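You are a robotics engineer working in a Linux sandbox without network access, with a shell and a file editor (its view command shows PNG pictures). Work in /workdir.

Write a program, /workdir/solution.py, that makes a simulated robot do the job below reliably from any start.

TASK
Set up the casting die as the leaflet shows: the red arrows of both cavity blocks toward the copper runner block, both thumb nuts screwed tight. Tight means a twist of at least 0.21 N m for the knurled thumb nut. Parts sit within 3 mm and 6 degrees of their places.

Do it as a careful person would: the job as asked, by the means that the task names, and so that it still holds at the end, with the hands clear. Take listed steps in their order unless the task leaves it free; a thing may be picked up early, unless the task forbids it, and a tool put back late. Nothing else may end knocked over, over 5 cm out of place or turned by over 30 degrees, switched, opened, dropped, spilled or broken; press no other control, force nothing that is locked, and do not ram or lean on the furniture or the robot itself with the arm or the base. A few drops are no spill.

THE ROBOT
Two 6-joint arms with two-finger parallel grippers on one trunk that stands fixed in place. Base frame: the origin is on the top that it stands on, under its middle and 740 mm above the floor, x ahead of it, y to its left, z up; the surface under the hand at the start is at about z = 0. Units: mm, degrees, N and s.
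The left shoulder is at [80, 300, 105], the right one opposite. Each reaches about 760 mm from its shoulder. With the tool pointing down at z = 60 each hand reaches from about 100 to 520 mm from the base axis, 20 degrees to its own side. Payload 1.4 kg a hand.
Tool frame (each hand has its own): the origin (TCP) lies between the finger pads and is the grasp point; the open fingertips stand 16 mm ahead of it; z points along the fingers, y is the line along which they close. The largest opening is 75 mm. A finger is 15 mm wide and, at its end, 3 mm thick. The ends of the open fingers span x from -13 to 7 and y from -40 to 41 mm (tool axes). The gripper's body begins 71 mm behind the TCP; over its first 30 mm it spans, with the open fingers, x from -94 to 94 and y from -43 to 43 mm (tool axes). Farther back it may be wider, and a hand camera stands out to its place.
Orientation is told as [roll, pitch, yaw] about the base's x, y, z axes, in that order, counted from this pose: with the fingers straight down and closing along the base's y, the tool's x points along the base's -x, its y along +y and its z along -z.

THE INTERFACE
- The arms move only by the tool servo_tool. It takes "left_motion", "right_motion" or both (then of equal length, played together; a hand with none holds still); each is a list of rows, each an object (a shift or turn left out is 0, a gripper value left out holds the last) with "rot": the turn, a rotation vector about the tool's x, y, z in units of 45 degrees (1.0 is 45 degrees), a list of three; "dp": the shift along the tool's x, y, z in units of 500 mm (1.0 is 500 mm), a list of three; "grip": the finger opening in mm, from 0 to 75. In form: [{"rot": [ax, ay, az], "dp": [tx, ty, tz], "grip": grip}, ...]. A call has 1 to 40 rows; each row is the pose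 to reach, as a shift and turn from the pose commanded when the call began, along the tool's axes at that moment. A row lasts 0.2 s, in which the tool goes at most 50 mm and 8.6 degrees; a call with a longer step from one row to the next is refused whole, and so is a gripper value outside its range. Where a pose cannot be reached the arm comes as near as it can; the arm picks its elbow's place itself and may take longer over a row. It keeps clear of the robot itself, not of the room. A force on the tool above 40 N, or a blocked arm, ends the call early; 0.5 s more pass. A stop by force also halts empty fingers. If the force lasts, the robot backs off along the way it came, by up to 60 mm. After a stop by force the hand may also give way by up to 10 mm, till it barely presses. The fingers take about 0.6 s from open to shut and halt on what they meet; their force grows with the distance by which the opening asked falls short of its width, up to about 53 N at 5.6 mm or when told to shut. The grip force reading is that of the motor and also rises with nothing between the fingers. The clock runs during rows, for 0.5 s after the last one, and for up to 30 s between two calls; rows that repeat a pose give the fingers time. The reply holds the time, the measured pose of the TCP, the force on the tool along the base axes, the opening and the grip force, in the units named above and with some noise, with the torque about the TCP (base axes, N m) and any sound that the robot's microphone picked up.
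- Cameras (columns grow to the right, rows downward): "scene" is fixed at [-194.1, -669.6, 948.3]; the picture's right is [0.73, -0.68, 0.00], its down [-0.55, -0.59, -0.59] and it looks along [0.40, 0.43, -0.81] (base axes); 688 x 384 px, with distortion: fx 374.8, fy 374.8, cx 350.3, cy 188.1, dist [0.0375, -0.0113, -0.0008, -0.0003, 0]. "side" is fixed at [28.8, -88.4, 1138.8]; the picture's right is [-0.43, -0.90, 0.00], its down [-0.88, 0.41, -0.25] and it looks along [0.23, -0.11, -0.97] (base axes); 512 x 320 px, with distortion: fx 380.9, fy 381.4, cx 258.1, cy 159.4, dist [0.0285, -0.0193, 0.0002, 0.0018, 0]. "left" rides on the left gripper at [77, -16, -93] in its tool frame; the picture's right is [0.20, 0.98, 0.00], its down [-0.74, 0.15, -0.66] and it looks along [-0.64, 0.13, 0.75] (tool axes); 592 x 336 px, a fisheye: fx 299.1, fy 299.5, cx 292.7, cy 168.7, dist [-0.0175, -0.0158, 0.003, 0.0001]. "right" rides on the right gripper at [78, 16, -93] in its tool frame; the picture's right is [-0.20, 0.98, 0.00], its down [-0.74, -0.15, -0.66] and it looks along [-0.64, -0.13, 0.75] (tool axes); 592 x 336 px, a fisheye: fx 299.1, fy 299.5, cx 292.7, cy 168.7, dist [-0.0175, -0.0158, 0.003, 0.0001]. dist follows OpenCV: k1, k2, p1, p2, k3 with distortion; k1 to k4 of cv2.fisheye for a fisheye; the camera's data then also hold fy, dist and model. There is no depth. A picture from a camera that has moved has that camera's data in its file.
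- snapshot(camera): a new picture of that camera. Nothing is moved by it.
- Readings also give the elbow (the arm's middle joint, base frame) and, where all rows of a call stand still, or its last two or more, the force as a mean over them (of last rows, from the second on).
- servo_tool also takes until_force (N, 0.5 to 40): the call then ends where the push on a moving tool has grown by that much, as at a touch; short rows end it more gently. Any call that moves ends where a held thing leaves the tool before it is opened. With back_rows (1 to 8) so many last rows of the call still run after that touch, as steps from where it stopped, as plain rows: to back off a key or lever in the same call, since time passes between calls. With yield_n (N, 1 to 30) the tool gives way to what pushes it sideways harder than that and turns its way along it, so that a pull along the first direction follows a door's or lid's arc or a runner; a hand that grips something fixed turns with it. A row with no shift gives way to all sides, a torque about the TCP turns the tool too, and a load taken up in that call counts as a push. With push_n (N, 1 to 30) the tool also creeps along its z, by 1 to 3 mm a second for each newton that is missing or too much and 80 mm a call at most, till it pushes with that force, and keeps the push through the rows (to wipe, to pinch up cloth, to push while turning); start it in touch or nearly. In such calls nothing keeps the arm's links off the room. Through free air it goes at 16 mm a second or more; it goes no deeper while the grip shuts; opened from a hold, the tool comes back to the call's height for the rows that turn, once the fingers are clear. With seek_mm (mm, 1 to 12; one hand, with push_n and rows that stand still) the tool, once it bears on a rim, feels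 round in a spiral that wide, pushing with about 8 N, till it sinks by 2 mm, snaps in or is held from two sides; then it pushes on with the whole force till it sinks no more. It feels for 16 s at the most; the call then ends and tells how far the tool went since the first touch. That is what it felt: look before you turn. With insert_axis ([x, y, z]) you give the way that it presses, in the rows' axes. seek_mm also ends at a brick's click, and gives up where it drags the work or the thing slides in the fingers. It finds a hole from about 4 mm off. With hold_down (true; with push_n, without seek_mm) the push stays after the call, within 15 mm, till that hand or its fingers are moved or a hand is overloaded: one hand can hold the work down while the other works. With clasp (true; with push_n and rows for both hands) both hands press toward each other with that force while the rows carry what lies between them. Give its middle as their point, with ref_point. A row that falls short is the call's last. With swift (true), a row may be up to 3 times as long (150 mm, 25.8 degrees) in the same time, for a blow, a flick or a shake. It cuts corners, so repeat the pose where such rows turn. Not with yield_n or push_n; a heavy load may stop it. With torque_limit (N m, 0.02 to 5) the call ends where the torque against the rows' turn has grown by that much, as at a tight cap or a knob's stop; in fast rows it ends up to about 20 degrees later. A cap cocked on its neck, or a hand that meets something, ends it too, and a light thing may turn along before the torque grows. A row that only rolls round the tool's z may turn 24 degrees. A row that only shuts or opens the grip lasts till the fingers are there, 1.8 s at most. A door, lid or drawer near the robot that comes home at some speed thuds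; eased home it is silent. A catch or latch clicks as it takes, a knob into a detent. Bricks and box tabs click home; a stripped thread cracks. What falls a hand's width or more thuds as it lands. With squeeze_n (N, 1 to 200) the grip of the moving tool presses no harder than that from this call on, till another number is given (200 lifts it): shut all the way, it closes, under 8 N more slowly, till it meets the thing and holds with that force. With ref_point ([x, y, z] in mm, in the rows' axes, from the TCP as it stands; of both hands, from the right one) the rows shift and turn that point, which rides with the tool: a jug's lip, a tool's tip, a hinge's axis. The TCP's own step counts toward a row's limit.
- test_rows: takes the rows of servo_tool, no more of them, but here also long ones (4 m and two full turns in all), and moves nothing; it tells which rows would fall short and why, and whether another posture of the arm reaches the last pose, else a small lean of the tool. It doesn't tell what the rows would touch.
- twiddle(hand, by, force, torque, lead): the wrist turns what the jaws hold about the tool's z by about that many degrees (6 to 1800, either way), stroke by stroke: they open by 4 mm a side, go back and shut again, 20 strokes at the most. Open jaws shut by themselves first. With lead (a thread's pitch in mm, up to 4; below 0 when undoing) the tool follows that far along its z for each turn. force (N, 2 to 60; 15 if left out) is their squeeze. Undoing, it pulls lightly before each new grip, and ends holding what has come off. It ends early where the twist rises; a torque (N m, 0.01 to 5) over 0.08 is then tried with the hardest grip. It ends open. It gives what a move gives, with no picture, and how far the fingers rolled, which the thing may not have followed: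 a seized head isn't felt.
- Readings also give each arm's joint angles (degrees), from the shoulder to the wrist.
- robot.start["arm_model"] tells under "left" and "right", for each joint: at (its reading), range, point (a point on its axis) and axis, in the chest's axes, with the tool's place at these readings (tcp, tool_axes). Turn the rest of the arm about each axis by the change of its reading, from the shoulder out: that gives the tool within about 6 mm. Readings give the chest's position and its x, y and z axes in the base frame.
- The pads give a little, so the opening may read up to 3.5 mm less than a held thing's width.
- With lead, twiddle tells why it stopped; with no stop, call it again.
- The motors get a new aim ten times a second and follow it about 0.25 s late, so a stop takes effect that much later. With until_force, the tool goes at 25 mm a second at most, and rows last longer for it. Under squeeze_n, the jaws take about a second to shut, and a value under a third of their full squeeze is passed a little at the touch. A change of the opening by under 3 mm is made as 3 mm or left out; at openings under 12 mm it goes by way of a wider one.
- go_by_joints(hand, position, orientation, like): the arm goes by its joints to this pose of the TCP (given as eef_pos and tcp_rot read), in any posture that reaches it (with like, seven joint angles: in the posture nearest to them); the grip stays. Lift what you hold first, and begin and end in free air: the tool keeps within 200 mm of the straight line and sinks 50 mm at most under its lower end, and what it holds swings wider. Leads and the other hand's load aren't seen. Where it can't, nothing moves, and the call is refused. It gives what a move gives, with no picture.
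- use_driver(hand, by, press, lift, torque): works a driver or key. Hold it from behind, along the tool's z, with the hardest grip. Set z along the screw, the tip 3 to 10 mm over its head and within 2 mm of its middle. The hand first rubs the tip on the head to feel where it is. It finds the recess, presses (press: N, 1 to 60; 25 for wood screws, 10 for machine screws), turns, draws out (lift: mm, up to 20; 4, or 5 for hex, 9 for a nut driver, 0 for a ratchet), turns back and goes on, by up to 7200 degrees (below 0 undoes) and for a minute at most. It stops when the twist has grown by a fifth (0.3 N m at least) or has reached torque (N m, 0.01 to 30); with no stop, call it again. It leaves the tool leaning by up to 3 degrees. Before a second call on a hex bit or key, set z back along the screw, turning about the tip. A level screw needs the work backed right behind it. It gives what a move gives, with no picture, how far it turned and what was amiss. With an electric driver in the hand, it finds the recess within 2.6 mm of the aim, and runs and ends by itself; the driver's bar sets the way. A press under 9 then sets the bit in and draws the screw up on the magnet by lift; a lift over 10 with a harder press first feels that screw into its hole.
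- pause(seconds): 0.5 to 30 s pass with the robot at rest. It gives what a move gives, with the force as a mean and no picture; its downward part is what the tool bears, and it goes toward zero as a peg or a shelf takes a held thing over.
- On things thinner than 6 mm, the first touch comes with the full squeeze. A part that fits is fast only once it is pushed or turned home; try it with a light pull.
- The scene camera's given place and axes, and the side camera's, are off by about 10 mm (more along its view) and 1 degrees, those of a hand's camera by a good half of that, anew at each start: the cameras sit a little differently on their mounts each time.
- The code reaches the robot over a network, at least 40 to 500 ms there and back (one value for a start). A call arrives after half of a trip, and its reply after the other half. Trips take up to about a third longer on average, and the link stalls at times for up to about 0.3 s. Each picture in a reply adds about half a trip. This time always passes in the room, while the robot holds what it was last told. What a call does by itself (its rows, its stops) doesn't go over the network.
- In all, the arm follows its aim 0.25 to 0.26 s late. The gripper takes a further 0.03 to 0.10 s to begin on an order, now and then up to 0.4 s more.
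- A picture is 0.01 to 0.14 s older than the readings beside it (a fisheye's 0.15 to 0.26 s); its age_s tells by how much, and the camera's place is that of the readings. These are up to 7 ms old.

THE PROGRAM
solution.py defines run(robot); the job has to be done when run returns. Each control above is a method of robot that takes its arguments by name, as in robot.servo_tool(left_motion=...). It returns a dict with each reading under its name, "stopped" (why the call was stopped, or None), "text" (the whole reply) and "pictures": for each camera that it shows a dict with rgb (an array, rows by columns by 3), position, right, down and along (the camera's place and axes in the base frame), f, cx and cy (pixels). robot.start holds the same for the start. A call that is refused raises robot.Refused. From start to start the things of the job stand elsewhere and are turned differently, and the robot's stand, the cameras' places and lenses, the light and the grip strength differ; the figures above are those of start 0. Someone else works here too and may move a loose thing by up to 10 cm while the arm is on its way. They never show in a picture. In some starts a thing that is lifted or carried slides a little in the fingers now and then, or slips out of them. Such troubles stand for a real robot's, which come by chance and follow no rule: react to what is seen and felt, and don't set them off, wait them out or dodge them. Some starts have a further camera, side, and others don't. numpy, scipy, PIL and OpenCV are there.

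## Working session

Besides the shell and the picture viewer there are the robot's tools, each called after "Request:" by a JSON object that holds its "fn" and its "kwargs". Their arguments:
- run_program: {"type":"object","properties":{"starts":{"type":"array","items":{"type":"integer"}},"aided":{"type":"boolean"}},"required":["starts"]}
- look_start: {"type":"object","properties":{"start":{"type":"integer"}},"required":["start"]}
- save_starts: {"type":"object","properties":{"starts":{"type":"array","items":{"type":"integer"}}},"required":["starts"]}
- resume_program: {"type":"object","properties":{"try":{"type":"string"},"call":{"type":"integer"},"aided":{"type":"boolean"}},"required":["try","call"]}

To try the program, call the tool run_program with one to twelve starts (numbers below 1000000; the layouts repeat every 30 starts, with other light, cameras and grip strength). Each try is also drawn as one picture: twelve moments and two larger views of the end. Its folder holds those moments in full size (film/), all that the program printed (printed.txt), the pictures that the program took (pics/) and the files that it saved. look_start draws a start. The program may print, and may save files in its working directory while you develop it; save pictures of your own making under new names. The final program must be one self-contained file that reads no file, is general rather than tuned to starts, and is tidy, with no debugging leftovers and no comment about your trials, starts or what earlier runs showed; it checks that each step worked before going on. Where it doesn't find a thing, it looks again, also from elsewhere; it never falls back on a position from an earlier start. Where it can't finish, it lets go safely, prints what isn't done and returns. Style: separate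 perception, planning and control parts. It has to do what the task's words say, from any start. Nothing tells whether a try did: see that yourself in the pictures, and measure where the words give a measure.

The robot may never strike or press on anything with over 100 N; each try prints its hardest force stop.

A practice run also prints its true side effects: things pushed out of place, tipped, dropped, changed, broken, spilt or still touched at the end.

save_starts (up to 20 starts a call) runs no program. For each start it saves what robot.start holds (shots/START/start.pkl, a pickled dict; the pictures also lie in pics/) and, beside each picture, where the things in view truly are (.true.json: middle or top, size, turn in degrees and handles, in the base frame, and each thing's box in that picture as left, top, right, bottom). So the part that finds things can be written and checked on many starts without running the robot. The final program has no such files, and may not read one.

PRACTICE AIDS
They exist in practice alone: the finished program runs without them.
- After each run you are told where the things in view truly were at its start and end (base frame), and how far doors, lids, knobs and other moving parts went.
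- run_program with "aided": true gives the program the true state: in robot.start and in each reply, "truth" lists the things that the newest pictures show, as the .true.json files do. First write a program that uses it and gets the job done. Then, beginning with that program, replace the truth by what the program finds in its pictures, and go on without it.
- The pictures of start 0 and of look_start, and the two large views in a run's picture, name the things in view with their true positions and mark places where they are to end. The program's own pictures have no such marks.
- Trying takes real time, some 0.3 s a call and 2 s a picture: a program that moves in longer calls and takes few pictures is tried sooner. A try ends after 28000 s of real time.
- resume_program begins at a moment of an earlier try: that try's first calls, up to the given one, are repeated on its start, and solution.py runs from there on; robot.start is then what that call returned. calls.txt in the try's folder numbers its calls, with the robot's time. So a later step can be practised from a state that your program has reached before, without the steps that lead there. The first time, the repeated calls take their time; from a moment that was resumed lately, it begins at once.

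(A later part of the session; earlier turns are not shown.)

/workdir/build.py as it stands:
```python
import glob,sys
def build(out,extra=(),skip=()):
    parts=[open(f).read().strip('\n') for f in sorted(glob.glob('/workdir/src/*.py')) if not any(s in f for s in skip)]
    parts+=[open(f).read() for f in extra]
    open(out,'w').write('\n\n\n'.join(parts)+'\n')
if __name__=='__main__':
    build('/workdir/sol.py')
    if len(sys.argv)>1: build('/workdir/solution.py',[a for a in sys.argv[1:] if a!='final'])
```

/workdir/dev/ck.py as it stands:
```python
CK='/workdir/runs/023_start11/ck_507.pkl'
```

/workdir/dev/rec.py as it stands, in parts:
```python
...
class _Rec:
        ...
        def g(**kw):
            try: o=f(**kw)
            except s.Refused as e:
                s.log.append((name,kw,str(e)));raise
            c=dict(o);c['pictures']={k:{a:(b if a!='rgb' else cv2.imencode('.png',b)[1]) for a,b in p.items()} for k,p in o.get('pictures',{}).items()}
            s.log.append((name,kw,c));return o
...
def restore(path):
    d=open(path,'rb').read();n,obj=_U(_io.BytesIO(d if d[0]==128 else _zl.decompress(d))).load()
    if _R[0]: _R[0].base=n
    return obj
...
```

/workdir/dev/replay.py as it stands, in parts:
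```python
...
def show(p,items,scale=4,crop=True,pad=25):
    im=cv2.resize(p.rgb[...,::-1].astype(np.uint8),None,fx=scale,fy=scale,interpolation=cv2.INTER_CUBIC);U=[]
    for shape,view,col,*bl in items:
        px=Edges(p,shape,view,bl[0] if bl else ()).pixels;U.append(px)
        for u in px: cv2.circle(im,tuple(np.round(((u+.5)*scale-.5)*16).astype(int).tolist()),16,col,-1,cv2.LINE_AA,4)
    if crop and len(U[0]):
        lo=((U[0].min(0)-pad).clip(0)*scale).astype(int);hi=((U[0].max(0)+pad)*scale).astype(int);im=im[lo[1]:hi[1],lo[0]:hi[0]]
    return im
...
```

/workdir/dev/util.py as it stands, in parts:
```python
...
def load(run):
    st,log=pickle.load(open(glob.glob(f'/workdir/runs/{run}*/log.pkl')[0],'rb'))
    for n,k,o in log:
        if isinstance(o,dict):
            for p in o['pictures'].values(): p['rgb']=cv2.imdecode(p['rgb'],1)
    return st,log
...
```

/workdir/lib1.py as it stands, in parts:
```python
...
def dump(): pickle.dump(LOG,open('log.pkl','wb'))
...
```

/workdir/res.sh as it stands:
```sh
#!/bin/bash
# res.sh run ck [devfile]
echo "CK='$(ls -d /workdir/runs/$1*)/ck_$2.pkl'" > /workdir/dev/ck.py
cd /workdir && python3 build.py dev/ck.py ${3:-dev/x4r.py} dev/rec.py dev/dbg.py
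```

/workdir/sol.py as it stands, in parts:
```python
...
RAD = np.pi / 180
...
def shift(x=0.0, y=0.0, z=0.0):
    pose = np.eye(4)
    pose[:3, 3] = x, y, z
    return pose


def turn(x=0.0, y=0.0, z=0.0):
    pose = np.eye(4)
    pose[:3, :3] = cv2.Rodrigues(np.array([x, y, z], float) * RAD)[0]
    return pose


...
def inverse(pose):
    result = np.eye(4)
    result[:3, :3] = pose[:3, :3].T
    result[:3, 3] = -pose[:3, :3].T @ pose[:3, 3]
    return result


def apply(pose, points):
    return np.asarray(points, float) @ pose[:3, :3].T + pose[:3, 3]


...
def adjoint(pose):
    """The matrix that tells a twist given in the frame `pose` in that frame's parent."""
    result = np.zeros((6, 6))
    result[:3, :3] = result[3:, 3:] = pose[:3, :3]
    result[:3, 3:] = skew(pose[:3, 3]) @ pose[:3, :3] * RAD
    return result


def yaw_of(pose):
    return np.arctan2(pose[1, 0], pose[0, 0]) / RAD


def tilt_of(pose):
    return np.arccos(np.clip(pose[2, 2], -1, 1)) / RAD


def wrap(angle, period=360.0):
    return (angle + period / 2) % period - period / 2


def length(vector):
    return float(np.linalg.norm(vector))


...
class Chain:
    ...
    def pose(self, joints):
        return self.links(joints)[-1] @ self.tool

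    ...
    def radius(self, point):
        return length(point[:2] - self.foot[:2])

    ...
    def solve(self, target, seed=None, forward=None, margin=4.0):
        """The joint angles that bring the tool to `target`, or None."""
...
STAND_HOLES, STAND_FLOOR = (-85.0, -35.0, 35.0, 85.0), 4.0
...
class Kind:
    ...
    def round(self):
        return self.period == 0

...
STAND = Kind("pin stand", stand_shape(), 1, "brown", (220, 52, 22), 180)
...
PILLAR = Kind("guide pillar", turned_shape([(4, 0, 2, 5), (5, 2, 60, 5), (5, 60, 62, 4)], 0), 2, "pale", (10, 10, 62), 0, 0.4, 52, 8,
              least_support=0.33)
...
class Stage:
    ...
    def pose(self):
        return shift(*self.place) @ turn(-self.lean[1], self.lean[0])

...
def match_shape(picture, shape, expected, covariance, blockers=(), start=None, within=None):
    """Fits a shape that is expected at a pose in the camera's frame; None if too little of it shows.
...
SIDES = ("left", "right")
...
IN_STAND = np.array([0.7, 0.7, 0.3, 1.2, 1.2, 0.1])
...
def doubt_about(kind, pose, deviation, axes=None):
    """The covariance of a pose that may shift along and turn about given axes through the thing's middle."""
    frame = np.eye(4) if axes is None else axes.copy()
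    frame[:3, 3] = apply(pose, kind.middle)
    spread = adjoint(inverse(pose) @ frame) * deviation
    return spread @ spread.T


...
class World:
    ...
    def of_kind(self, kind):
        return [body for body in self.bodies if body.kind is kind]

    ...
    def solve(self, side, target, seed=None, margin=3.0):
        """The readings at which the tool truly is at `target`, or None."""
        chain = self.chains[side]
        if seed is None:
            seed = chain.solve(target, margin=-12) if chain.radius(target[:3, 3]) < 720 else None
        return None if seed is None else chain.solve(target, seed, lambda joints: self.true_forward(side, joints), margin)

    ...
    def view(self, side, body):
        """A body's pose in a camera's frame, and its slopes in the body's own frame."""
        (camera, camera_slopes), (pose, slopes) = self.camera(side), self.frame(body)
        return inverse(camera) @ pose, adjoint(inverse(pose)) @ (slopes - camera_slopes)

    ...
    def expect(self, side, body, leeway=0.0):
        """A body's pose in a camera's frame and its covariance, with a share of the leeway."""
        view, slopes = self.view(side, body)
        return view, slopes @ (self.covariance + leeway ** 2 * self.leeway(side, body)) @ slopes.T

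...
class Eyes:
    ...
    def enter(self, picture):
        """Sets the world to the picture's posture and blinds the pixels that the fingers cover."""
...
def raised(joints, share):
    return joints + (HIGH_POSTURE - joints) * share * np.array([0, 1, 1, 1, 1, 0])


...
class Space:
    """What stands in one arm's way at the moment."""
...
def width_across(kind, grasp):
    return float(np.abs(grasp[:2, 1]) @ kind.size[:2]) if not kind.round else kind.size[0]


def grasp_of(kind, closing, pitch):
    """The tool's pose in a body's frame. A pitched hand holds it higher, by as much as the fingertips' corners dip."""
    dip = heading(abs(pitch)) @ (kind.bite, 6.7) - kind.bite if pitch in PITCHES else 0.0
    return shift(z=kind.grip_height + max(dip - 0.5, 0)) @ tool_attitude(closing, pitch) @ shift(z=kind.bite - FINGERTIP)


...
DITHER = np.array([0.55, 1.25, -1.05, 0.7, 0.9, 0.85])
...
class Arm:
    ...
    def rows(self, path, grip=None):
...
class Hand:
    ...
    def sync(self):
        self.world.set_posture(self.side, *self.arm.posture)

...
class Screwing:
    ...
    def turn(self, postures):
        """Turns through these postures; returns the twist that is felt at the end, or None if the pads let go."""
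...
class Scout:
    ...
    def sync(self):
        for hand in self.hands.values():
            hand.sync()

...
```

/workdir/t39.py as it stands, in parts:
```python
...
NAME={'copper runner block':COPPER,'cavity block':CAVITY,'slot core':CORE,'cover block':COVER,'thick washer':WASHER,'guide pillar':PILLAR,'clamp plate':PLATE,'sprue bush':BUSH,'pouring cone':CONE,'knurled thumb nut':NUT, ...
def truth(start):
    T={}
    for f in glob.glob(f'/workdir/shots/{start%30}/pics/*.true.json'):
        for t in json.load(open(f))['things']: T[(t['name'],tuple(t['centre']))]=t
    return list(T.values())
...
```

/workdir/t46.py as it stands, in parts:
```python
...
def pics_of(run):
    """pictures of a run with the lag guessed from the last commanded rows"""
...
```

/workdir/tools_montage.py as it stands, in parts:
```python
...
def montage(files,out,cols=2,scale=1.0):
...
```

```bash
cd /workdir && cat > t47.py <<'E'
from t39 import *
for d in sorted(glob.glob('runs/03[456]_start*'),key=lambda d:int(d.split('start')[1])) if len(sys.argv)<2 else sys.argv[1:]:
    run=os.path.basename(d);s=int(run.split('start')[1]);r,job=at(run,'s');W=job.world;T=truth(s);A=[];B=[];N=[]
    for b in W.bodies:
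        m=apply(W.pose(b),b.kind.middle);c=[t for t in T if NAME.get(t['name']) is b.kind]
        if c:
            t=min(c,key=lambda t:length(m-t['centre']));A.append(m);B.append(t['centre']);N.append((b,t))
    A=np.array(A);B=np.array(B);D=np.vstack([np.column_stack([np.ones(len(A)),0*A[:,0],-A[:,1]]),np.column_stack([0*A[:,0],np.ones(len(A)),A[:,0]])]);y=np.concatenate([(B-A)[:,0],(B-A)[:,1]])
    w=np.ones(len(y))
    for _ in range(5): x=np.linalg.lstsq(D*w[:,None],y*w,rcond=None)[0];res=y-D@x;w=1/np.sqrt(1+(res/3)**2)
    e=np.hypot(*res.reshape(2,-1))
    bad=[(b.kind.name,round(v,1),round(tilt_of(W.pose(b))),t['tilt']) for v,(b,t) in zip(e,N) if v>4 or abs(tilt_of(W.pose(b))-t['tilt'])>12 or (not b.kind.round and abs(wrap(yaw_of(W.pose(b))-t['yaw'],b.kind.period))>6)]
    print(s,x*(1,1,57.3),round(e.max(),1),bad)
E
python3 t47.py
```

```text
30 [11.15  1.39 -0.75] 1.0 []
31 [-5.48 -0.99 -0.22] 0.7 []
32 [-1.29  1.68 -1.42] 1.2 []
33 [-4.61  2.36  0.84] 19.3 [('slot core', np.float64(19.3), 0, 0)]
34 [-0.39  2.51 -0.21] 1.9 []
35 [ 6.68 -3.83  0.1 ] 0.9 []
36 [-3.09  4.81 -3.02] 0.8 []
37 [ 7.28 -3.33  0.02] 1.0 []
38 [11.58 -2.8   0.93] 0.7 []
39 [ 3.53 -1.94  0.93] 0.8 []
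40 [4.65 0.53 0.24] 1.0 []
41 [15.38  1.9   0.53] 1.0 []
42 [ 0.25 -4.07 -0.05] 0.7 []
43 [-2.83 -3.92  0.54] 0.8 []
44 [-5.29  5.   -1.32] 1.6 []
45 [13.93  6.78 -1.17] 49.8 [('guide pillar', np.float64(49.8), 0, 0)]
46 [ 2.15  0.99 -0.38] 0.8 []
47 [ 3.09 -1.49  0.76] 0.8 []
48 [-0.67  2.34 -1.23] 1.4 []
49 [-3.14  2.34 -0.99] 0.9 []
50 [ 1.72 -1.37  1.2 ] 0.8 []
51 [ 1.25 -1.01 -0.03] 1.2 []
52 [ 4.86 -1.43 -0.03] 0.7 []
53 [ 7.19  1.83 -0.88] 1.5 []
54 [ 7.    0.07 -0.15] 0.8 []
55 [ 8.09 -1.69  1.09] 0.9 []
56 [-6.6   4.11 -0.61] 1.0 []
57 [-4.73  0.11 -1.97] 1.1 []
58 [-4.26 -4.81  1.51] 0.9 []
59 [ 6.5  -3.67  0.13] 1.0 []
```

```bash
cd /workdir && python3 t39.py 034_start33 s | grep -v "^left\|^right"; cat > t48.py <<'E'
from t46 import *
r,job=at('035_start45','s');W=job.world;E=job.scout.eyes;pics=pics_of('035_start45');stand=W.of_kind(STAND)[0];ims=[]
print(W.pose(stand)[:3,3],[W.pose(b)[:3,3] for b in W.of_kind(PILLAR)])
for p in pics:
    E.enter(p);view,cov=W.expect(p.side,stand);out=[]
    for x in STAND_HOLES:
        spot=shift(x,0,STAND_FLOOR);carry=adjoint(inverse(spot));doubt=carry@cov@carry.T+doubt_about(PILLAR,spot,IN_STAND)
        m=match_shape(p,PILLAR.shape,view@spot,doubt,[(STAND.shape,view)]);out.append(m and (round(m.support,2),round(m.seen,2),round(length(m.view[:3,3]))))
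    if any(out):
        print(p.n,p.side,[tuple(map(float,o)) if o else None for o in out]);im=show(p,[(STAND.shape,view,(0,255,0))],3,pad=40);s=400/max(im.shape);im=cv2.resize(im,None,fx=s,fy=s);ims.append(np.pad(im,((0,401-len(im)),(0,401-im.shape[1]),(0,0))))
montage(ims,'v/g.png',4,1)
E
python3 t48.py
```

```text
  clamp plate [ 465.74 -200.73    6.14] 92 0 [ 1.74 -9.73  0.14]
  bolster [ 287.38 -166.82   11.06] 89 0 None
  pin stand [ 204.56 -596.93   10.81] 162 0 None
  copper runner block [234.9   78.67  18.99] 82 0 [ 5.9  -6.33 -0.01]
  cover block [  94.42 -128.66    6.  ] 40 0 [ 2.42 -3.66  0.  ]
  slot core [523.92 166.06   9.5 ] 60 0 [-6.08  4.06 -0.5 ]
  cover block [ 184.57 -241.91    6.02] 69 0 [ 1.57 -4.91  0.02]
  thumb nut [202.38   2.03   7.04] 0 0 [ 4.38 -4.97  0.04]
  thumb nut [ 364.62 -552.3     6.98] 0 0 [-3.38 -8.3  -0.02]
  pouring cone [ 186.03 -541.53   18.07] 0 0 [-2.97 -3.53 -0.93]
  thick washer [420.89  15.49   5.95] 0 0 [ 4.89 -8.51 -0.05]
  thick washer [ 326.72 -413.2     6.01] 0 0 [-1.28 -7.2   0.01]
  cavity block [ 248.5  -446.64    9.91] 171 0 [-1.5  -5.64 -0.09]
  cavity block [339.7   63.81  10.01] -139 0 [ 5.7  -8.19  0.01]
  sprue bush [ 224.76 -658.1    13.68] -108 90 [-5.24 -5.1  -0.32]
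  slot core [ 244.41 -703.47    9.53] 91 0 [-6.59 -6.47 -0.47]
  guide pillar [ 171.85 -585.91   34.43] 162 0 [-3.15 -4.91 -0.57]
  guide pillar [ 123.7  -570.52   34.3 ] 162 1 [-4.3  -4.52 -0.7 ]
missing []
[ 262.69 -548.08   -0.04] [array([ 227.66, -550.31,    3.4 ]), array([ 177.52, -553.33,    3.68])]
33 right [(0.09, 0.66, 398.0), (0.03, 0.66, 384.0), None, None]
49 right [None, None, (0.55, 0.66, 398.0), (0.54, 0.66, 411.0)]
52 right [(0.17, 0.66, 370.0), (0.03, 0.66, 361.0), (0.53, 0.67, 359.0), None]
54 right [(0.11, 0.68, 298.0), (0.09, 0.68, 288.0), (0.54, 0.44, 287.0), None]
56 right [None, None, (0.63, 0.72, 252.0), (0.5, 0.75, 240.0)]
58 right [(0.04, 0.66, 434.0), (0.12, 0.66, 393.0), (0.62, 0.67, 340.0), (0.61, 0.68, 306.0)]
60 right [(0.06, 0.68, 304.0), (0.08, 0.68, 281.0), None, None]
62 right [None, None, (0.5, 0.67, 256.0), (0.52, 0.7, 252.0)]
66 left [(0.1, 0.65, 578.0), (0.12, 0.43, 580.0), None, None]
69 left [None, None, None, (0.58, 0.23, 595.0)]
73 right [None, None, (0.64, 0.65, 489.0), (0.55, 0.66, 494.0)]
```

View /workdir/v/g.png

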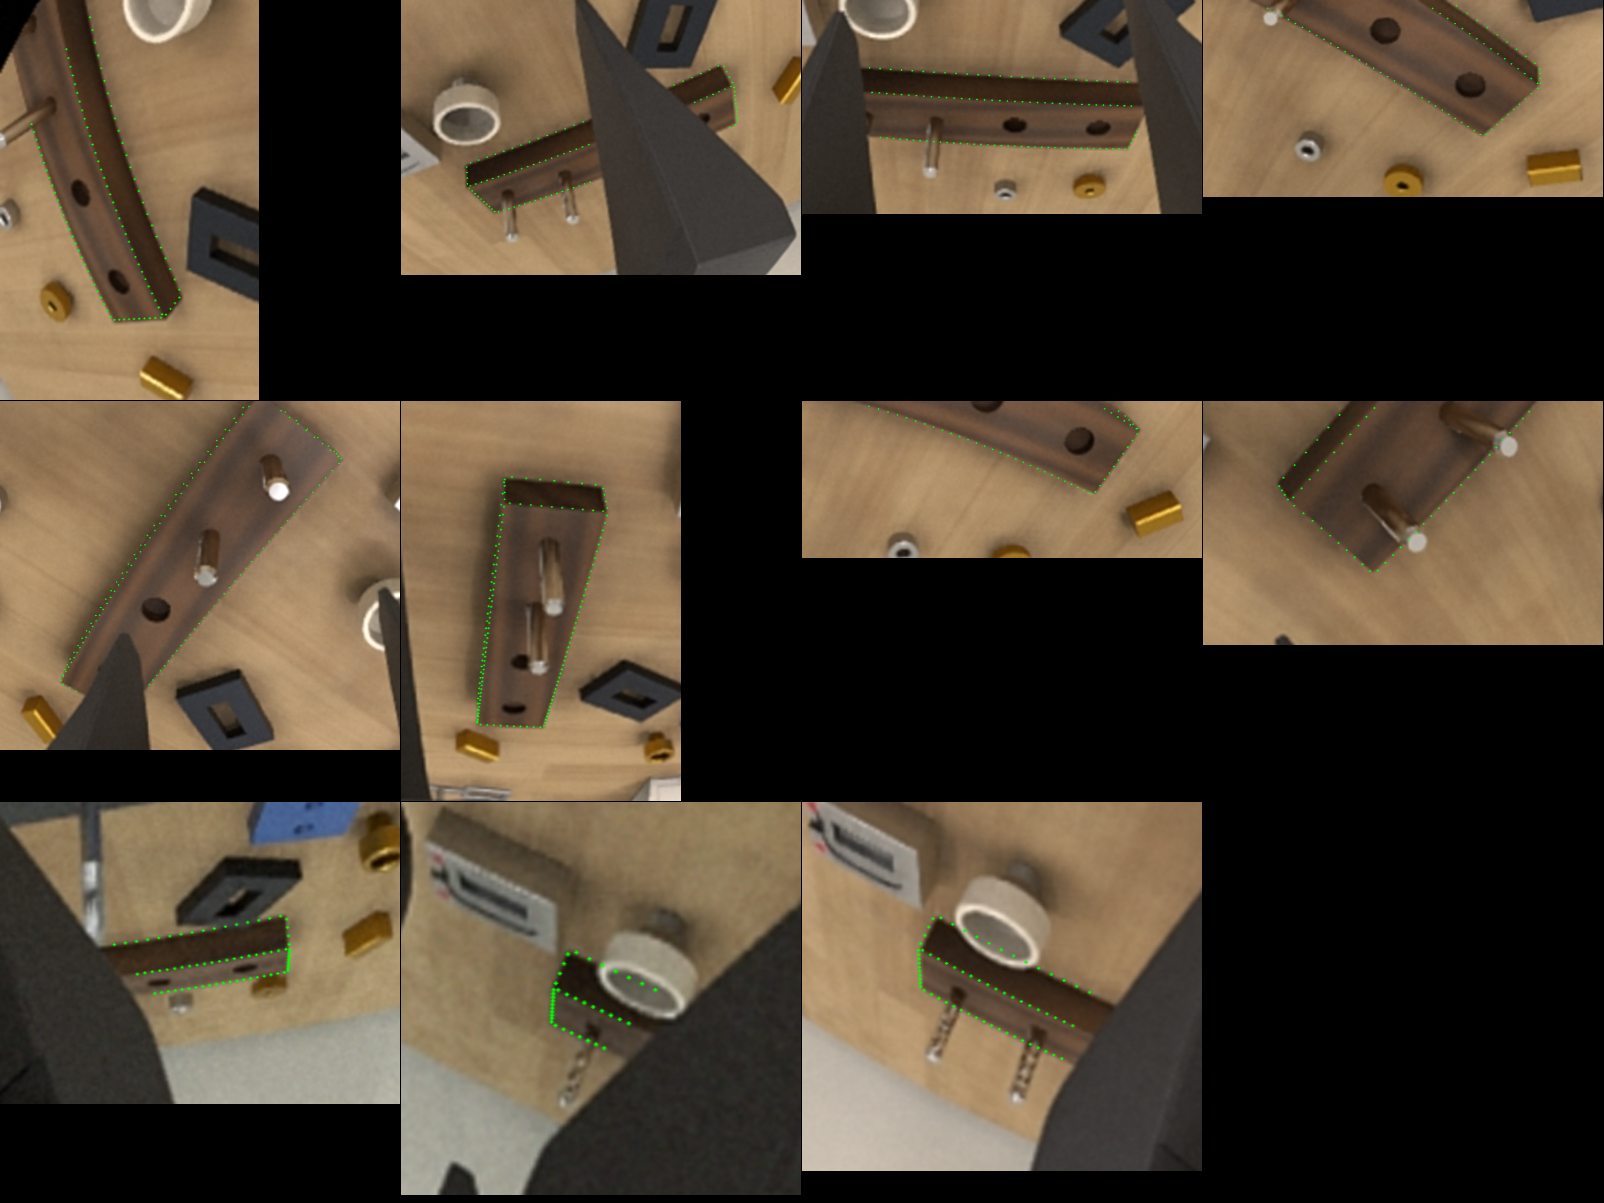

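```bash
cd /workdir && grep -H "TROUBLE\|SOUND" runs/0[23]*/trace.txt | cut -c6-170; cat tl.py; ls runs | tail -75 | tr '\n' ' '
```

```text
028_start0/trace.txt:130 TROUBLE the copper runner block doesn't go in
028_start0/trace.txt:290 TROUBLE the fingers closed to 0.0 mm on the cover block
028_start0/trace.txt:303 TROUBLE the fingers closed to 0.0 mm on the cover block
028_start0/trace.txt:316 TROUBLE the fingers closed to 0.0 mm on the cover block
028_start0/trace.txt:329 TROUBLE the fingers closed to 0.0 mm on the cover block
028_start0/trace.txt:342 TROUBLE the fingers closed to 0.0 mm on the cover block
028_start0/trace.txt:355 TROUBLE the fingers closed to 0.0 mm on the cover block
028_start1/trace.txt:562 TROUBLE the thumb nut isn't where it was
028_start2/trace.txt:220 TROUBLE the fingers closed to 0.0 mm on the cover block
028_start2/trace.txt:233 TROUBLE the fingers closed to 0.0 mm on the cover block
028_start2/trace.txt:246 TROUBLE the fingers closed to 0.0 mm on the cover block
028_start2/trace.txt:259 TROUBLE the fingers closed to 0.0 mm on the cover block
028_start2/trace.txt:272 TROUBLE the fingers closed to 0.0 mm on the cover block
028_start2/trace.txt:285 TROUBLE the fingers closed to 0.0 mm on the cover block
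028_start5/trace.txt:80 TROUBLE the cavity block isn't where it was
028_start5/trace.txt:88 TROUBLE the right arm can't reach a pose
030_start32/trace.txt:  102 SOUND heard: thud
030_start32/trace.txt:102 TROUBLE the cavity block slipped out of the hand
030_start32/trace.txt:111 TROUBLE the right arm can't reach a pose
030_start32/trace.txt:123 TROUBLE the cavity block slipped out of the hand
030_start32/trace.txt:288 TROUBLE the right hand doesn't get to the cover block
030_start32/trace.txt:300 TROUBLE the right hand doesn't get to the cover block
030_start32/trace.txt:342 TROUBLE the right hand doesn't get to the cover block
030_start32/trace.txt:354 TROUBLE the right hand doesn't get to the cover block
030_start32/trace.txt:395 TROUBLE the right hand doesn't get to the guide pillar
030_start32/trace.txt:483 TROUBLE the right hand doesn't get to the clamp plate
030_start32/trace.txt:533 TROUBLE the right hand doesn't get to the sprue bush
030_start32/trace.txt:544 TROUBLE the right hand doesn't get to the sprue bush
030_start32/trace.txt:557 TROUBLE the sprue bush slipped out of the hand
030_start32/trace.txt:566 TROUBLE the sprue bush isn't where it was
030_start32/trace.txt:567 TROUBLE a move of the right arm was refused: row 1 steps farther than a row can; nothing moved
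030_start32/trace.txt:568 TROUBLE a move of the right arm was refused: row 1 steps farther than a row can; nothing moved
030_start33/trace.txt:184 TROUBLE the slot core isn't where it was
030_start33/trace.txt:193 TROUBLE the slot core isn't where it was
030_start33/trace.txt:201 TROUBLE the slot core isn't where it was
030_start33/trace.txt:209 TROUBLE the slot core isn't where it was
030_start33/trace.txt:217 TROUBLE the slot core isn't where it was
030_start33/trace.txt:225 TROUBLE the slot core isn't where it was
030_start34/trace.txt:496 TROUBLE no pouring cone is found
030_start34/trace.txt:652 TROUBLE no pouring cone is found
030_start34/trace.txt:808 TROUBLE no pouring cone is found
030_start34/trace.txt:964 TROUBLE no pouring cone is found
030_start34/trace.txt:1120 TROUBLE no pouring cone is found
030_start34/trace.txt:1276 TROUBLE no pouring cone is found
030_start40/trace.txt:169 TROUBLE no way is found to take the slot core to its place
030_start40/trace.txt:169 TROUBLE no way is found to take the slot core to its place
030_start40/trace.txt:169 TROUBLE no way is found to take the slot core to its place
030_start40/trace.txt:169 TROUBLE no way is found to take the slot core to its place
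030_start40/trace.txt:169 TROUBLE no way is found to take the slot core to its place
030_start40/trace.txt:169 TROUBLE no way is found to take the slot core to its place
030_start44/trace.txt:50 TROUBLE the copper runner block isn't where it was
030_start44/trace.txt:241 TROUBLE no way is found to take the cover block to its place
030_start44/trace.txt:241 TROUBLE no way is found to take the cover block to its place
030_start44/trace.txt:241 TROUBLE no way is found to take the cover block to its place
030_start44/trace.txt:241 TROUBLE no way is found to take the cover block to its place
030_start44/trace.txt:241 TROUBLE no way is found to take the cover block to its place
030_start44/trace.txt:241 TROUBLE no way is found to take the cover block to its place
030_start48/trace.txt:102 TROUBLE the cavity block isn't where it was
030_start48/trace.txt:177 TROUBLE the slot core isn't where it was
030_start48/trace.txt:445 TROUBLE the right hand doesn't get to the thick washer
030_start48/trace.txt:457 TROUBLE the right hand doesn't get to the thick washer
030_start48/trace.txt:472 TROUBLE the right hand doesn't get to the thick washer
030_start48/trace.txt:477 TROUBLE the thick washer isn't where it was
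030_start48/trace.txt:478 TROUBLE a move of the right arm was refused: row 1 steps farther than a row can; nothing moved
030_start48/trace.txt:479 TROUBLE a move of the right arm was refused: row 1 steps farther than a row can; nothing moved
030_start52/trace.txt:472 TROUBLE the thumb nut slipped out of the hand
030_start52/trace.txt:485 TROUBLE the thumb nut isn't where it was
030_start52/trace.txt:498 TROUBLE the thumb nut isn't where it was
030_start52/trace.txt:511 TROUBLE the thumb nut isn't where it was
030_start52/trace.txt:524 TROUBLE the thumb nut isn't where it was
030_start52/trace.txt:537 TROUBLE the thumb nut isn't where it was
030_start53/trace.txt:173 TROUBLE no way is found to take the slot core to its place
030_start53/trace.txt:173 TROUBLE no way is found to take the slot core to its place
030_start53/trace.txt:173 TROUBLE no way is found to take the slot core to its place
030_start53/trace.txt:173 TROUBLE no way is found to take the slot core to its place
030_start53/trace.txt:173 TROUBLE no way is found to take the slot core to its place
030_start53/trace.txt:173 TROUBLE no way is found to take the slot core to its place
030_start59/trace.txt:295 TROUBLE the right arm can't reach a pose
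030_start59/trace.txt:297 TROUBLE the right arm can't reach a pose
030_start59/trace.txt:544 TROUBLE no pouring cone is found
030_start59/trace.txt:700 TROUBLE no pouring cone is found
030_start59/trace.txt:856 TROUBLE no pouring cone is found
030_start59/trace.txt:1012 TROUBLE no pouring cone is found
030_start59/trace.txt:1168 TROUBLE no pouring cone is found
030_start59/trace.txt:1324 TROUBLE no pouring cone is found
from dev.replay import *
r=Fake(sys.argv[1])
for n in range(int(sys.argv[2]),int(sys.argv[3])+1):
    name,kw,o=r.log[n-1-r.first]
    if name=='snapshot': continue
    if isinstance(o,str): print(n,name,o);continue
    if name=='test_rows': print(n,name,o['text'][:300]);continue
    side=kw.get('hand') or ('left' if 'left_motion' in kw else 'right')
    t=o['text'];extra=[l for l in t.split('\n') if not l.startswith(('left_','right_','time_s','chest'))]
    print(n,side[0],len(kw.get(side+'_motion',[])),o[side+'_eef_pos'],o[side+'_tcp_rot'],o[side+'_joint angles'],o[side+'_contact_force'],o[side+'_finger_gap'],o['stopped'] or '',' '.join(extra)[:int(sys.argv[4]) if len(sys.argv)>4 else 200])
009_start0 009_start10 009_start12 009_start18 009_start23 009_start7 010_start7 011_start11 012_start11 013_start11 014_start11 015_start11 016_start11 017_start11 018_start11 019_start11 020_start11 021_start11 022_start11 023_start11 024_start11 025_start11 026_start11 027_start11 028_start0 028_start1 028_start2 028_start5 029_start0 029_start1 029_start2 030_start30 030_start32 030_start33 030_start34 030_start38 030_start40 030_start44 030_start48 030_start52 030_start53 030_start56 030_start59 032_start1 033_start1 034_start30 034_start31 034_start32 034_start33 034_start34 034_start35 034_start36 034_start37 034_start38 034_start39 034_start40 034_start41 035_start42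 035_start43 035_start44 035_start45 035_start46 035_start47 035_start48 035_start49 035_start50 035_start51 035_start52 035_start53 036_start54 036_start55 036_start56 036_start57 036_start58 036_start59 
```

```bash
cd /workdir && python3 tl.py 030_start32 97 102 150; echo; python3 tl.py 030_start32 120 123 150; echo; python3 tl.py 030_start32 554 557 150; echo;  python3 tl.py 030_start52 467 472 150; grep -h "side effects\|dropped" -r runs/030_start32/*.txt | head; ls runs/030_start32 | grep -v "ck_\|my_"
```

```text
98 r 27 [323.6, -384.6, 25.7] [-3.8, 0.5, -96.8] [-25.9, 11.4, 0.0, 115.4, 56.9, 90.8, 70.9] [1.2, -0.2, -0.2] 69.9  right joints allow a turn about the tool's z of: [40.0, -200.0]
100 r 2 [323.9, -384.6, 25.7] [-3.8, 0.5, -96.8] [-25.9, 11.4, 0.0, 115.4, 56.9, 90.8, 70.9] [-1.8, 0.8, 0.1] 49.7  right joints allow a turn about the tool's z of: [40.0, -200.0]
101 r 17 [323.4, -384.3, 54.4] [-4.5, 0.7, -96.8] [-25.9, 9.8, 0.0, 110.5, 64.2, 90.8, 70.9] [0.8, -0.2, -5.5] 49.7  right joints allow a turn about the tool's z of: [40.0, -200.0]
102 r 40 [354.8, -385.6, 174.7] [13.0, -4.7, -91.3] [-24.2, -1.1, 0.0, 95.1, 72.2, 89.2, 66.6] [0.3, -0.9, 0.4] 0.0 stopped in row 6 (right hand): the held thing left the tool; the commanded pose is now the measured one right joints allow a turn about the tool's z of: [50.0, -200.0] heard: thud stopped in row 6 (right hand): the held thing left the tool; the commanded

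121 r 2 [356.8, -406.7, 26.0] [-4.3, 11.6, -85.2] [-29.9, 27.2, 0.0, 96.8, 66.2, 83.0, 54.2] [1.0, -1.3, -0.1] 50.0  right joints allow a turn about the tool's z of: [60.0, -180.0]
122 r 17 [354.8, -405.4, 54.4] [-5.1, 12.2, -85.2] [-29.9, 25.8, 0.0, 92.5, 72.9, 83.0, 54.0] [1.0, -0.2, -6.5] 50.0  right joints allow a turn about the tool's z of: [60.0, -180.0]
123 r 40 [352.3, -344.3, 132.5] [4.0, 0.8, -46.0] [-15.2, 11.7, 0.0, 90.2, 76.7, 86.2, 30.9] [0.0, -0.5, -0.1] 0.0 stopped in row 10 (right hand): the held thing left the tool; the commanded pose is now the measured one right joints allow a turn about the tool's z of: [90.0, -160.0] stopped in row 10 (right hand): the held thing left the tool; the commanded pose is no

554 r 20 [490.8, -443.1, 29.0] [3.8, 19.9, 102.4] [-6.1, 36.8, 0.0, 83.7, 56.8, 110.0, -108.3] [-0.7, -0.1, -1.0] 47.8  right joints allow a turn about the tool's z of: [230.0, 0.0]
556 r 2 [490.8, -443.2, 29.0] [3.8, 19.9, 102.4] [-6.2, 36.8, 0.0, 83.6, 56.8, 110.0, -108.3] [-2.0, 0.5, -0.3] 27.0  right joints allow a turn about the tool's z of: [230.0, 0.0]
557 r 17 [493.1, -442.0, 52.1] [4.4, 19.8, 102.7] [-5.9, 36.3, 0.0, 79.0, 62.5, 110.2, -108.2] [-1.6, 1.2, -3.0] 0.0 stopped in row 13 (right hand): the held thing left the tool; the commanded pose is now the measured one right joints allow a turn about the tool's z of: [230.0, 0.0] stopped in row 13 (right hand): the held thing left the tool; the commanded pose is now 

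468 l 20 [358.8, -48.6, 22.6] [-0.3, 1.9, 60.7] [43.4, 41.3, 0.0, 72.1, 65.9, 88.2, 104.2] [-0.2, -0.1, -0.9] 49.3  left joints allow a turn about the tool's z of: [230.0, -10.0]
470 l 2 [359.3, -48.7, 22.8] [-0.4, 2.0, 60.8] [43.4, 41.3, 0.0, 72.1, 65.8, 88.2, 104.2] [3.5, -2.1, 2.0] 28.8  left joints allow a turn about the tool's z of: [230.0, -10.0]
471 l 17 [360.2, -48.6, 49.9] [0.1, 1.8, 60.7] [43.3, 41.2, 0.0, 66.0, 72.5, 88.2, 104.0] [0.2, 0.3, -1.6] 28.8  left joints allow a turn about the tool's z of: [80.0, -10.0]
472 l 34 [338.7, -21.4, 126.4] [-5.9, 2.7, 56.8] [42.6, 26.5, 0.0, 72.2, 75.0, 88.3, 99.6] [0.0, -1.2, 0.4] 0.0 stopped in row 4 (left hand): the held thing left the tool; the commanded pose is now the measured one left joints allow a turn about the tool's z of: [220.0, -10.0] stopped in row 4 (left hand): the held thing left the tool; the commanded pose is now t
calls.txt
film
film.png
log.pkl
pics
printed.txt
solution.py
trace.txt
```

```bash
cd /workdir && cat > t49.py <<'E'
from t39 import *
import collections
def cands(job,body):
    W=job.world;kind=body.kind;pose=W.pose(body);out=[];why=collections.Counter()
    for side in SIDES:
        sp=Space(W,job.planner.bench,side,body,job.scout.parked)
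        if W.chains[side].radius(pose[:3,3])>680: continue
        for closing in (range(0,360,15) if kind.round else [c+s for c in (0,90,180,270) for s in (0,-15,15,-28,28)]):
            for pitch in (0,-15,15,-30,30,-40,40,-46,46):
                for lean in (0,-12,12,-24,24):
                    g=grasp_of(kind,closing,pitch);g=shift(z=abs(np.sin(lean*RAD))*12)@g
                    g=shift(z=kind.grip_height)@turn(z=closing)@turn(x=lean)@turn(z=-closing)@shift(z=-kind.grip_height)@g
                    w=width_across(kind,g)
                    if w>70: continue
                    q=W.solve(side,pose@g,margin=4.5)
                    if q is None: why[side,'ik']+=1;continue
                    room,below=sp.room(q,w+12)
                    if room<1.5: why[side,'room']+=1;continue
                    if below<0: why[side,'below']+=1;continue
                    out.append((side,closing,pitch,lean,round(room,1),round(below,1),q))
    return out,why
if __name__=='__main__':
  for run,spots in (('034_start40',[(-3,224),(-68,-53)]),('035_start53',[(-27,90),(-36,-364),(118,265)])):
    r,job=at(run,'s');job.scout.sync();W=job.world
    for s in spots:
        b=min(W.bodies,key=lambda b:length(W.pose(b)[:2,3]-s));out,why=cands(job,b)
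        print(b.kind.name,s,round(yaw_of(W.pose(b))),len(out),dict(why))
        out.sort(key=lambda o:abs(o[3])*3+max(o[6][2],110)-min(o[4],15))
        for o in out[:9]: print('   ',*o)
E
time python3 t49.py
```

```text
slot core (-3, 224) 121 175 {('left', 'room'): 288, ('left', 'ik'): 453, ('left', 'below'): 22, ('right', 'ik'): 691, ('right', 'room'): 171}
    right 15 -46 0 9.2 6.5 [ 89.82  35.54  88.1   18.92  58.6  -31.5 ]
    right 15 -40 0 9.1 6.7 [ 91.31  38.3   80.41  28.71  63.02 -32.82]
    right 28 -46 0 8.2 6.5 [ 88.2   41.2   77.16  33.17  50.88 -46.88]
    right 0 -46 0 7.6 6.5 [ 92.41  31.45  96.04   8.35  69.86 -16.27]
    right 0 -40 0 7.5 6.7 [ 93.43  34.47  87.71  19.35  72.69 -17.41]
    right 0 -30 0 7.3 9.6 [ 95.08  41.68  70.91  38.22  77.4  -18.53]
    right -15 -40 0 5.8 6.7 [95.97 32.57 91.3  14.7  83.67 -3.3 ]
    right -15 -30 0 4.8 9.6 [96.6  40.09 73.9  34.56 85.41 -3.85]
    left 90 46 0 9.3 3.9 [141.93  23.08 126.57  74.64  94.8   -3.74]
thumb nut (-68, -53) 0 67 {('left', 'room'): 442, ('left', 'ik'): 587, ('left', 'below'): 38, ('right', 'room'): 410, ('right', 'ik'): 478, ('right', 'below'): 138}
    right 195 40 0 12.9 2.0 [143.4   33.07 104.19  68.48 121.53 -40.67]
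    right 210 40 0 18.5 2.0 [147.    25.47 115.68  57.77 126.24 -53.06]
    right 195 30 0 8.1 4.2 [140.49  25.33 108.46  62.99 115.12 -47.14]
    right 180 40 0 7.8 2.0 [139.15  39.64  93.63  77.49 116.09 -30.12]
    right 30 -40 0 18.1 0.5 [134.64  11.77 118.76  59.32 129.39 112.08]
    right 210 30 0 13.2 4.2 [143.39  18.39 118.11  54.55 118.42 -60.08]
    left 165 30 0 3.9 4.2 [127.79  36.98  87.62  66.23 116.75 -62.28]
    right 165 30 0 3.9 4.2 [132.8   36.24  91.87  76.4  106.45 -25.19]
    left 165 15 0 3.8 2.6 [122.55  29.96  92.56  60.39 103.43 -69.91]
slot core (-27, 90) 108 204 {('left', 'ik'): 363, ('left', 'room'): 316, ('left', 'below'): 24, ('right', 'room'): 378, ('right', 'ik'): 510, ('right', 'below'): 5}
    right 298 15 0 5.6 9.0 [91.71 48.07 61.58 80.01 76.96 45.3 ]
    left 75 40 0 5.4 8.1 [137.55  29.97 107.85  72.09 114.42 -34.81]
    left 75 46 0 5.4 3.9 [138.74  35.18 104.73  76.25 116.85 -31.32]
    right 75 40 0 5.4 8.1 [120.19  52.29  65.99  81.74 123.02 -55.68]
    left 62 46 0 6.2 3.9 [143.51  30.   112.92  69.44 121.86 -38.8 ]
    left 62 40 0 6.1 8.1 [142.01  24.81 115.5   65.82 118.86 -42.96]
    left 75 30 0 3.0 10.7 [134.97  21.18 112.8   66.09 109.74 -40.52]
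    left 62 30 0 6.0 10.7 [138.79  16.27 119.32  61.01 113.13 -49.66]
    left 62 15 0 3.5 9.0 [132.09   5.58 124.89  54.24 102.66 -59.43]
cover block (-36, -364) 98 10 {('left', 'ik'): 432, ('right', 'ik'): 302, ('right', 'room'): 69, ('right', 'below'): 51}
    right 180 40 0 12.6 1.6 [-110.67   15.58  133.54   67.29  106.99  -20.88]
    right 165 30 0 12.1 4.1 [-121.3     7.41  133.87   66.08  101.07  -19.61]
    right 165 40 0 6.8 1.6 [-119.45   18.53  129.33   69.69  103.1   -15.8 ]
    right 180 30 0 13.0 4.1 [-113.24    4.16  137.56   64.42  104.36  -25.9 ]
    right 165 15 0 15.1 2.5 [-125.84   -8.92  141.12   60.32   96.74  -26.36]
    right 180 15 0 11.3 2.5 [-119.49  -12.19  143.73   59.93   98.76  -34.87]
    right 195 30 0 7.1 4.1 [-105.08   -0.08  141.95   62.69  107.43  -32.3 ]
    right 195 40 0 1.8 1.6 [-101.68   11.81  138.59   64.57  110.61  -26.  ]
    right 165 0 0 4.9 3.5 [-133.82  -25.83  147.55   57.2    89.8   -35.34]
thick washer (118, 265) 0 30 {('left', 'room'): 615, ('left', 'ik'): 424, ('left', 'below'): 24, ('right', 'ik'): 896, ('right', 'room'): 145, ('right', 'below'): 26}
    right 135 -40 0 3.9 0.2 [ 75.76  55.66  49.6   49.48  54.84 -50.31]
    right 120 -40 0 2.1 0.2 [ 77.28  47.94  64.86  33.7   62.79 -33.51]
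    right 345 30 12 2.0 2.8 [69.65 71.94 23.95 73.57 56.92 85.5 ]
    right 180 -30 -24 12.4 0.2 [  76.     52.38   54.28   55.75   53.38 -103.85]
    left 30 40 12 3.9 0.3 [ -4.28  14.32 138.44  67.25  83.19  24.61]
    right 15 0 24 10.7 0.6 [75.18 56.01 48.1  53.48 76.66 63.92]
    left 270 40 -12 2.2 0.3 [ 66.81  14.07 137.97  67.42  96.59 -28.31]
    right 30 -30 24 9.3 0.2 [82.34 40.13 78.41 24.14 99.31 57.07]
    right 45 -30 24 8.6 0.2 [79.58 40.91 77.45 22.8  88.54 42.84]
real	0m16.240s
user	0m16.249s
sys	0m0.077s
```

```bash
cd /workdir && cat dev/x4r.py; sed -n 3,21p t49.py > dev/cands.py; cat > dev/x9.py <<'E'
import collections,pickle
def run(robot):
    job=restore(CK);job.scout.sync();W=job.world;res=[]
    for s in [(-3,224),(-68,-53),(-27,90),(-36,-364),(118,265)]:
        b=min(W.bodies,key=lambda b:length(W.pose(b)[:2,3]-s))
        if length(W.pose(b)[:2,3]-s)>6: continue
        out,why=cands(job,b)
        for o in out:
            arm=job.hands[o[0]].arm;q=o[6];ch=arm.chain;T=ch.pose(q)
            back=ch.solve(T@shift(z=-25),q,margin=-20);up=ch.solve(shift(z=25)@T,q,margin=-20)
            if back is None or up is None: continue
            high=raised(q,1);way=[*np.linspace(arm.aim,high,14)[1:],*np.linspace(high,back,14)[1:-1]]
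            tail=[back,q,up,q+0.9*DITHER,q-0.9*DITHER,q+2*DITHER,q-2*DITHER]
            text=robot.test_rows(**{f'{o[0]}_motion':arm.rows(way+tail,45)})['text']
            short=[int(r)-1-len(way) for rows in re.findall(r"short: row ([\d, ]+)", text) for r in re.findall(r"\d+", rows)]
            res.append((b.kind.name,s,*o,short,text))
    pickle.dump(res,open('res.pkl','wb'))
E
cat dev/cands.py dev/x9.py > dev/x9b.py; ./res.sh 034_start40 s dev/x9b.py
```

```text
def fresh(old):
    for new,o in zip(leaflet(),old.steps):
        for a,b in zip(new,o): b.lane,b.stages,b.variants,b.z=a.lane,a.stages,a.variants,a.z
    if not hasattr(old,'scout'):
        old.scout=Scout(old.hands,old.world,old.eyes,old.bench);old.scout.parked=old.parked;old.nuts={}
    return old
def run(robot):
    job=fresh(restore(CK))
    for action in (job.work,job.withdraw):
        try: action()
        except Trouble as t: print('Stopped',t)
    print(job.undone())
```

Request:
{"fn": "resume_program", "kwargs": {"try": "034_start40", "call": 81}}

```text
start 40: the program ran to its end; ended at 311 s after 242 calls; force stops 0; side effects: none; picture: runs/037_start40/film.png
truly, at the start (base frame, mm): copper runner block middle [296.0, 239.0, 19.0], turned 153.0 degrees; cavity block middle [145.0, 23.0, 10.0], turned 178.0 degrees; slot core middle [1.0, 225.0, 10.0], turned -59.0 degrees; cover block middle [349.0, 131.0, 6.0], turned 3.0 degrees; thick washer middle [215.0, 11.0, 6.0], turned -87.0 degrees; cavity block middle [369.0, -429.0, 10.0], turned 135.0 degrees; slot core middle [384.0, -300.0, 10.0], turned 82.0 degrees; cover block middle [8.0, -112.0, 6.0], turned 19.0 degrees; thick washer middle [28.0, -499.0, 6.0], turned 48.0 degrees; guide pillar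 middle [157.0, -630.0, 35.0], turned -76.0 degrees; guide pillar middle [206.0, -619.0, 35.0], turned -76.0 degrees; clamp plate middle [326.0, -88.0, 6.0], turned -90.0 degrees; sprue bush middle [258.0, -649.0, 12.0], turned 149.0 degrees; pouring cone middle [250.0, -441.0, 18.0], turned 82.0 degrees; knurled thumb nut middle [-63.0, -52.0, 7.0], turned 5.0 degrees; knurled thumb nut middle [310.0, -522.0, 7.0], turned -173.0 degrees
truly, at the end (base frame, mm): copper runner block middle [296.0, 239.0, 19.0], turned 153.0 degrees; cavity block middle [145.0, 23.0, 10.0], turned 178.0 degrees; slot core middle [1.0, 225.0, 10.0], turned -59.0 degrees; cover block middle [349.0, 131.0, 6.0], turned 3.0 degrees; thick washer middle [215.0, 11.0, 6.0], turned -87.0 degrees; cavity block middle [369.0, -429.0, 10.0], turned 135.0 degrees; slot core middle [384.0, -300.0, 10.0], turned 82.0 degrees; cover block middle [8.0, -112.0, 6.0], turned 19.0 degrees; thick washer middle [28.0, -499.0, 6.0], turned 48.0 degrees; guide pillar middle [157.0, -630.0, 35.0], turned -76.0 degrees; guide pillar middle [206.0, -619.0, 35.0], turned -76.0 degrees; clamp plate middle [326.0, -88.0, 6.0], turned -90.0 degrees; sprue bush middle [258.0, -649.0, 12.0], turned 149.0 degrees; pouring cone middle [250.0, -441.0, 18.0], turned 82.0 degrees; knurled thumb nut middle [-63.0, -52.0, 7.0], turned 5.0 degrees; knurled thumb nut middle [310.0, -522.0, 7.0], turned -173.0 degrees
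cpu 8 calls 323
```

```bash
cd /workdir && ./res.sh 035_start53 s dev/x9b.py
```

```text
(no output)
```

Request:
{"fn": "resume_program", "kwargs": {"try": "035_start53", "call": 80}}

```text
start 53: the program ran to its end; ended at 219 s after 243 calls; force stops 0; side effects: none; picture: runs/038_start53/film.png
truly, at the start (base frame, mm): copper runner block middle [355.0, 391.0, 19.0], turned 2.0 degrees; cavity block middle [209.0, 206.0, 10.0], turned -115.0 degrees; slot core middle [-18.0, 93.0, 10.0], turned 107.0 degrees; cover block middle [339.0, 273.0, 6.0], turned 64.0 degrees; thick washer middle [129.0, 265.0, 6.0], turned 17.0 degrees; cavity block middle [121.0, -60.0, 10.0], turned 146.0 degrees; slot core middle [367.0, -239.0, 10.0], turned 136.0 degrees; cover block middle [-34.0, -363.0, 6.0], turned 97.0 degrees; thick washer middle [524.0, -247.0, 6.0], turned 25.0 degrees; guide pillar middle [250.0, -428.0, 35.0], turned -94.0 degrees; guide pillar middle [300.0, -431.0, 35.0], turned -94.0 degrees; clamp plate middle [366.0, -3.0, 6.0], turned -102.0 degrees; sprue bush middle [146.0, -224.0, 12.0], turned 11.0 degrees; pouring cone middle [345.0, -332.0, 18.0], turned -85.0 degrees; knurled thumb nut middle [157.0, 73.0, 7.0], turned -91.0 degrees; knurled thumb nut middle [90.0, -143.0, 7.0], turned 160.0 degrees
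truly, at the end (base frame, mm): copper runner block middle [355.0, 391.0, 19.0], turned 2.0 degrees; cavity block middle [209.0, 206.0, 10.0], turned -115.0 degrees; slot core middle [-18.0, 93.0, 10.0], turned 107.0 degrees; cover block middle [339.0, 273.0, 6.0], turned 64.0 degrees; thick washer middle [129.0, 265.0, 6.0], turned 17.0 degrees; cavity block middle [121.0, -60.0, 10.0], turned 146.0 degrees; slot core middle [367.0, -239.0, 10.0], turned 136.0 degrees; cover block middle [-34.0, -363.0, 6.0], turned 97.0 degrees; thick washer middle [524.0, -247.0, 6.0], turned 25.0 degrees; guide pillar middle [250.0, -428.0, 35.0], turned -94.0 degrees; clamp plate middle [366.0, -3.0, 6.0], turned -102.0 degrees; sprue bush middle [146.0, -224.0, 12.0], turned 11.0 degrees; pouring cone middle [345.0, -332.0, 18.0], turned -85.0 degrees; knurled thumb nut middle [157.0, 73.0, 7.0], turned -91.0 degrees; knurled thumb nut middle [90.0, -143.0, 7.0], turned 160.0 degrees; die bolster middle [235.0, -10.0, 45.0], turned -90.0 degrees
cpu 11 calls 323
```

```bash
cd /workdir && cat > t50.py <<'E'
import pickle,glob,numpy as np,collections,re
np.set_printoptions(precision=0,suppress=True)
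for f in sorted(glob.glob('runs/03[78]*/res.pkl')):
    R=pickle.load(open(f,'rb'))
    for key in dict.fromkeys((r[0],r[1]) for r in R):
        A=[r for r in R if (r[0],r[1])==key];ok=[r for r in A if 1 not in r[-2]]
        print(key,len(A),len(ok),collections.Counter(re.sub(r'[\d.]+','#',w) for r in A for w in re.findall(r'\((.*?)\)',r[-1])).most_common(4))
        ok.sort(key=lambda r:(sum(x>=0 for x in r[-2])+abs(r[5])/12-r[6]/10))
        for r in ok[:7]: print('   ',*r[2:-1])
E
python3 t50.py
```

```text
('slot core', (-3, 224)) 175 4 [("row #: the arm would meet the robot's body; short by # mm and # degrees; no clear posture reaches the last pose from here", 94), ("row #: the arm would meet the robot's body; short by # mm and # degrees; another posture of the arm reaches the last pose", 27), ('row #: the arm would meet the other arm; short by # mm and # degrees; no clear posture reaches the last pose from here', 24), ("row #: the arm would meet the robot's body; short by # mm and # degrees; no clear posture reaches the last pose from here; it does with the tool turned by [#, -#, #] degrees about the base axes", 9)]
    right 62 -30 -24 13.7 3.4 [ 92.  36.  82.  37.  59. -87.] []
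    right 75 -15 -24 7.3 2.4 [ 96.  37.  80.  41.  71. -96.] []
    right 62 -40 -24 10.5 0.8 [ 88.  40.  79.  40.  48. -92.] [5]
    right 75 -30 -24 7.8 3.4 [  90.   42.   72.   51.   55. -104.] [2, 3, 5]
('thumb nut', (-68, -53)) 67 0 [("row #: the arm would meet the robot's body; short by # mm and # degrees; another posture of the arm reaches the last pose", 47), ("row #: the arm would meet the robot's body; short by # mm and # degrees; no clear posture reaches the last pose from here", 13), ("row #: the arm would meet the robot's body; short by # mm and # degrees; no clear posture reaches the last pose from here; it does with the tool turned by [#, -#, #] degrees about the base axes", 3), ("row #: the arm would meet the robot's body; short by # mm and # degrees; no clear posture reaches the last pose from here; it does with the tool turned by [-#, -#, -#] degrees about the base axes", 2)]
('slot core', (-27, 90)) 204 1 [('row #: the arm would meet the other arm; short by # mm and # degrees; another posture of the arm reaches the last pose', 130), ('row #: the arm would meet the other arm; short by # mm and # degrees; no clear posture reaches the last pose from here', 26), ('row #: the arm would meet the other arm; short by # mm and # degrees; no clear posture reaches the last pose from here; it does with the tool turned by [-#, -#, #] degrees about the base axes', 19), ('row #: the arm would meet the other arm; short by # mm and # degrees; no clear posture reaches the last pose from here; it does with the tool turned by [-#, #, #] degrees about the base axes', 8)]
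    right 28 -15 24 7.5 4.0 [ 92.  43.  68.  73.  60. -41.] []
('cover block', (-36, -364)) 10 2 [("row #: the arm would meet the robot's body; short by # mm and # degrees; no clear posture reaches the last pose from here; it does with the tool turned by [#, -#, -#] degrees about the base axes", 7), ("row #: the arm would meet the robot's body; short by # mm and # degrees; no clear posture reaches the last pose from here; it does with the tool turned by [#, -#, #] degrees about the base axes", 1)]
    right 165 30 0 12.1 4.1 [-121.    7.  134.   66.  101.  -20.] []
    right 165 40 0 6.8 1.6 [-119.   19.  129.   70.  103.  -16.] []
('thick washer', (118, 265)) 29 3 [('row #: the arm would meet the other arm; short by # mm and # degrees; no clear posture reaches the last pose from here', 17), ("row #: the arm would meet the robot's body; short by # mm and # degrees; no clear posture reaches the last pose from here", 5), ("row #: the arm would meet the robot's body; short by # mm and # degrees; another posture of the arm reaches the last pose", 2), ("row #: the arm would meet the robot's body; short by # mm and # degrees; no clear posture reaches the last pose from here; it does with the tool turned by [#, #, -#] degrees about the base axes", 1)]
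    left 30 40 12 3.9 0.3 [ -4.  14. 138.  67.  83.  25.] [2]
    left 30 30 24 6.6 1.2 [  7.   9. 138.  70.  90.  41.] [2]
    right 0 0 24 6.6 0.6 [77. 49. 60. 46. 83. 79.] [3, 5]
```

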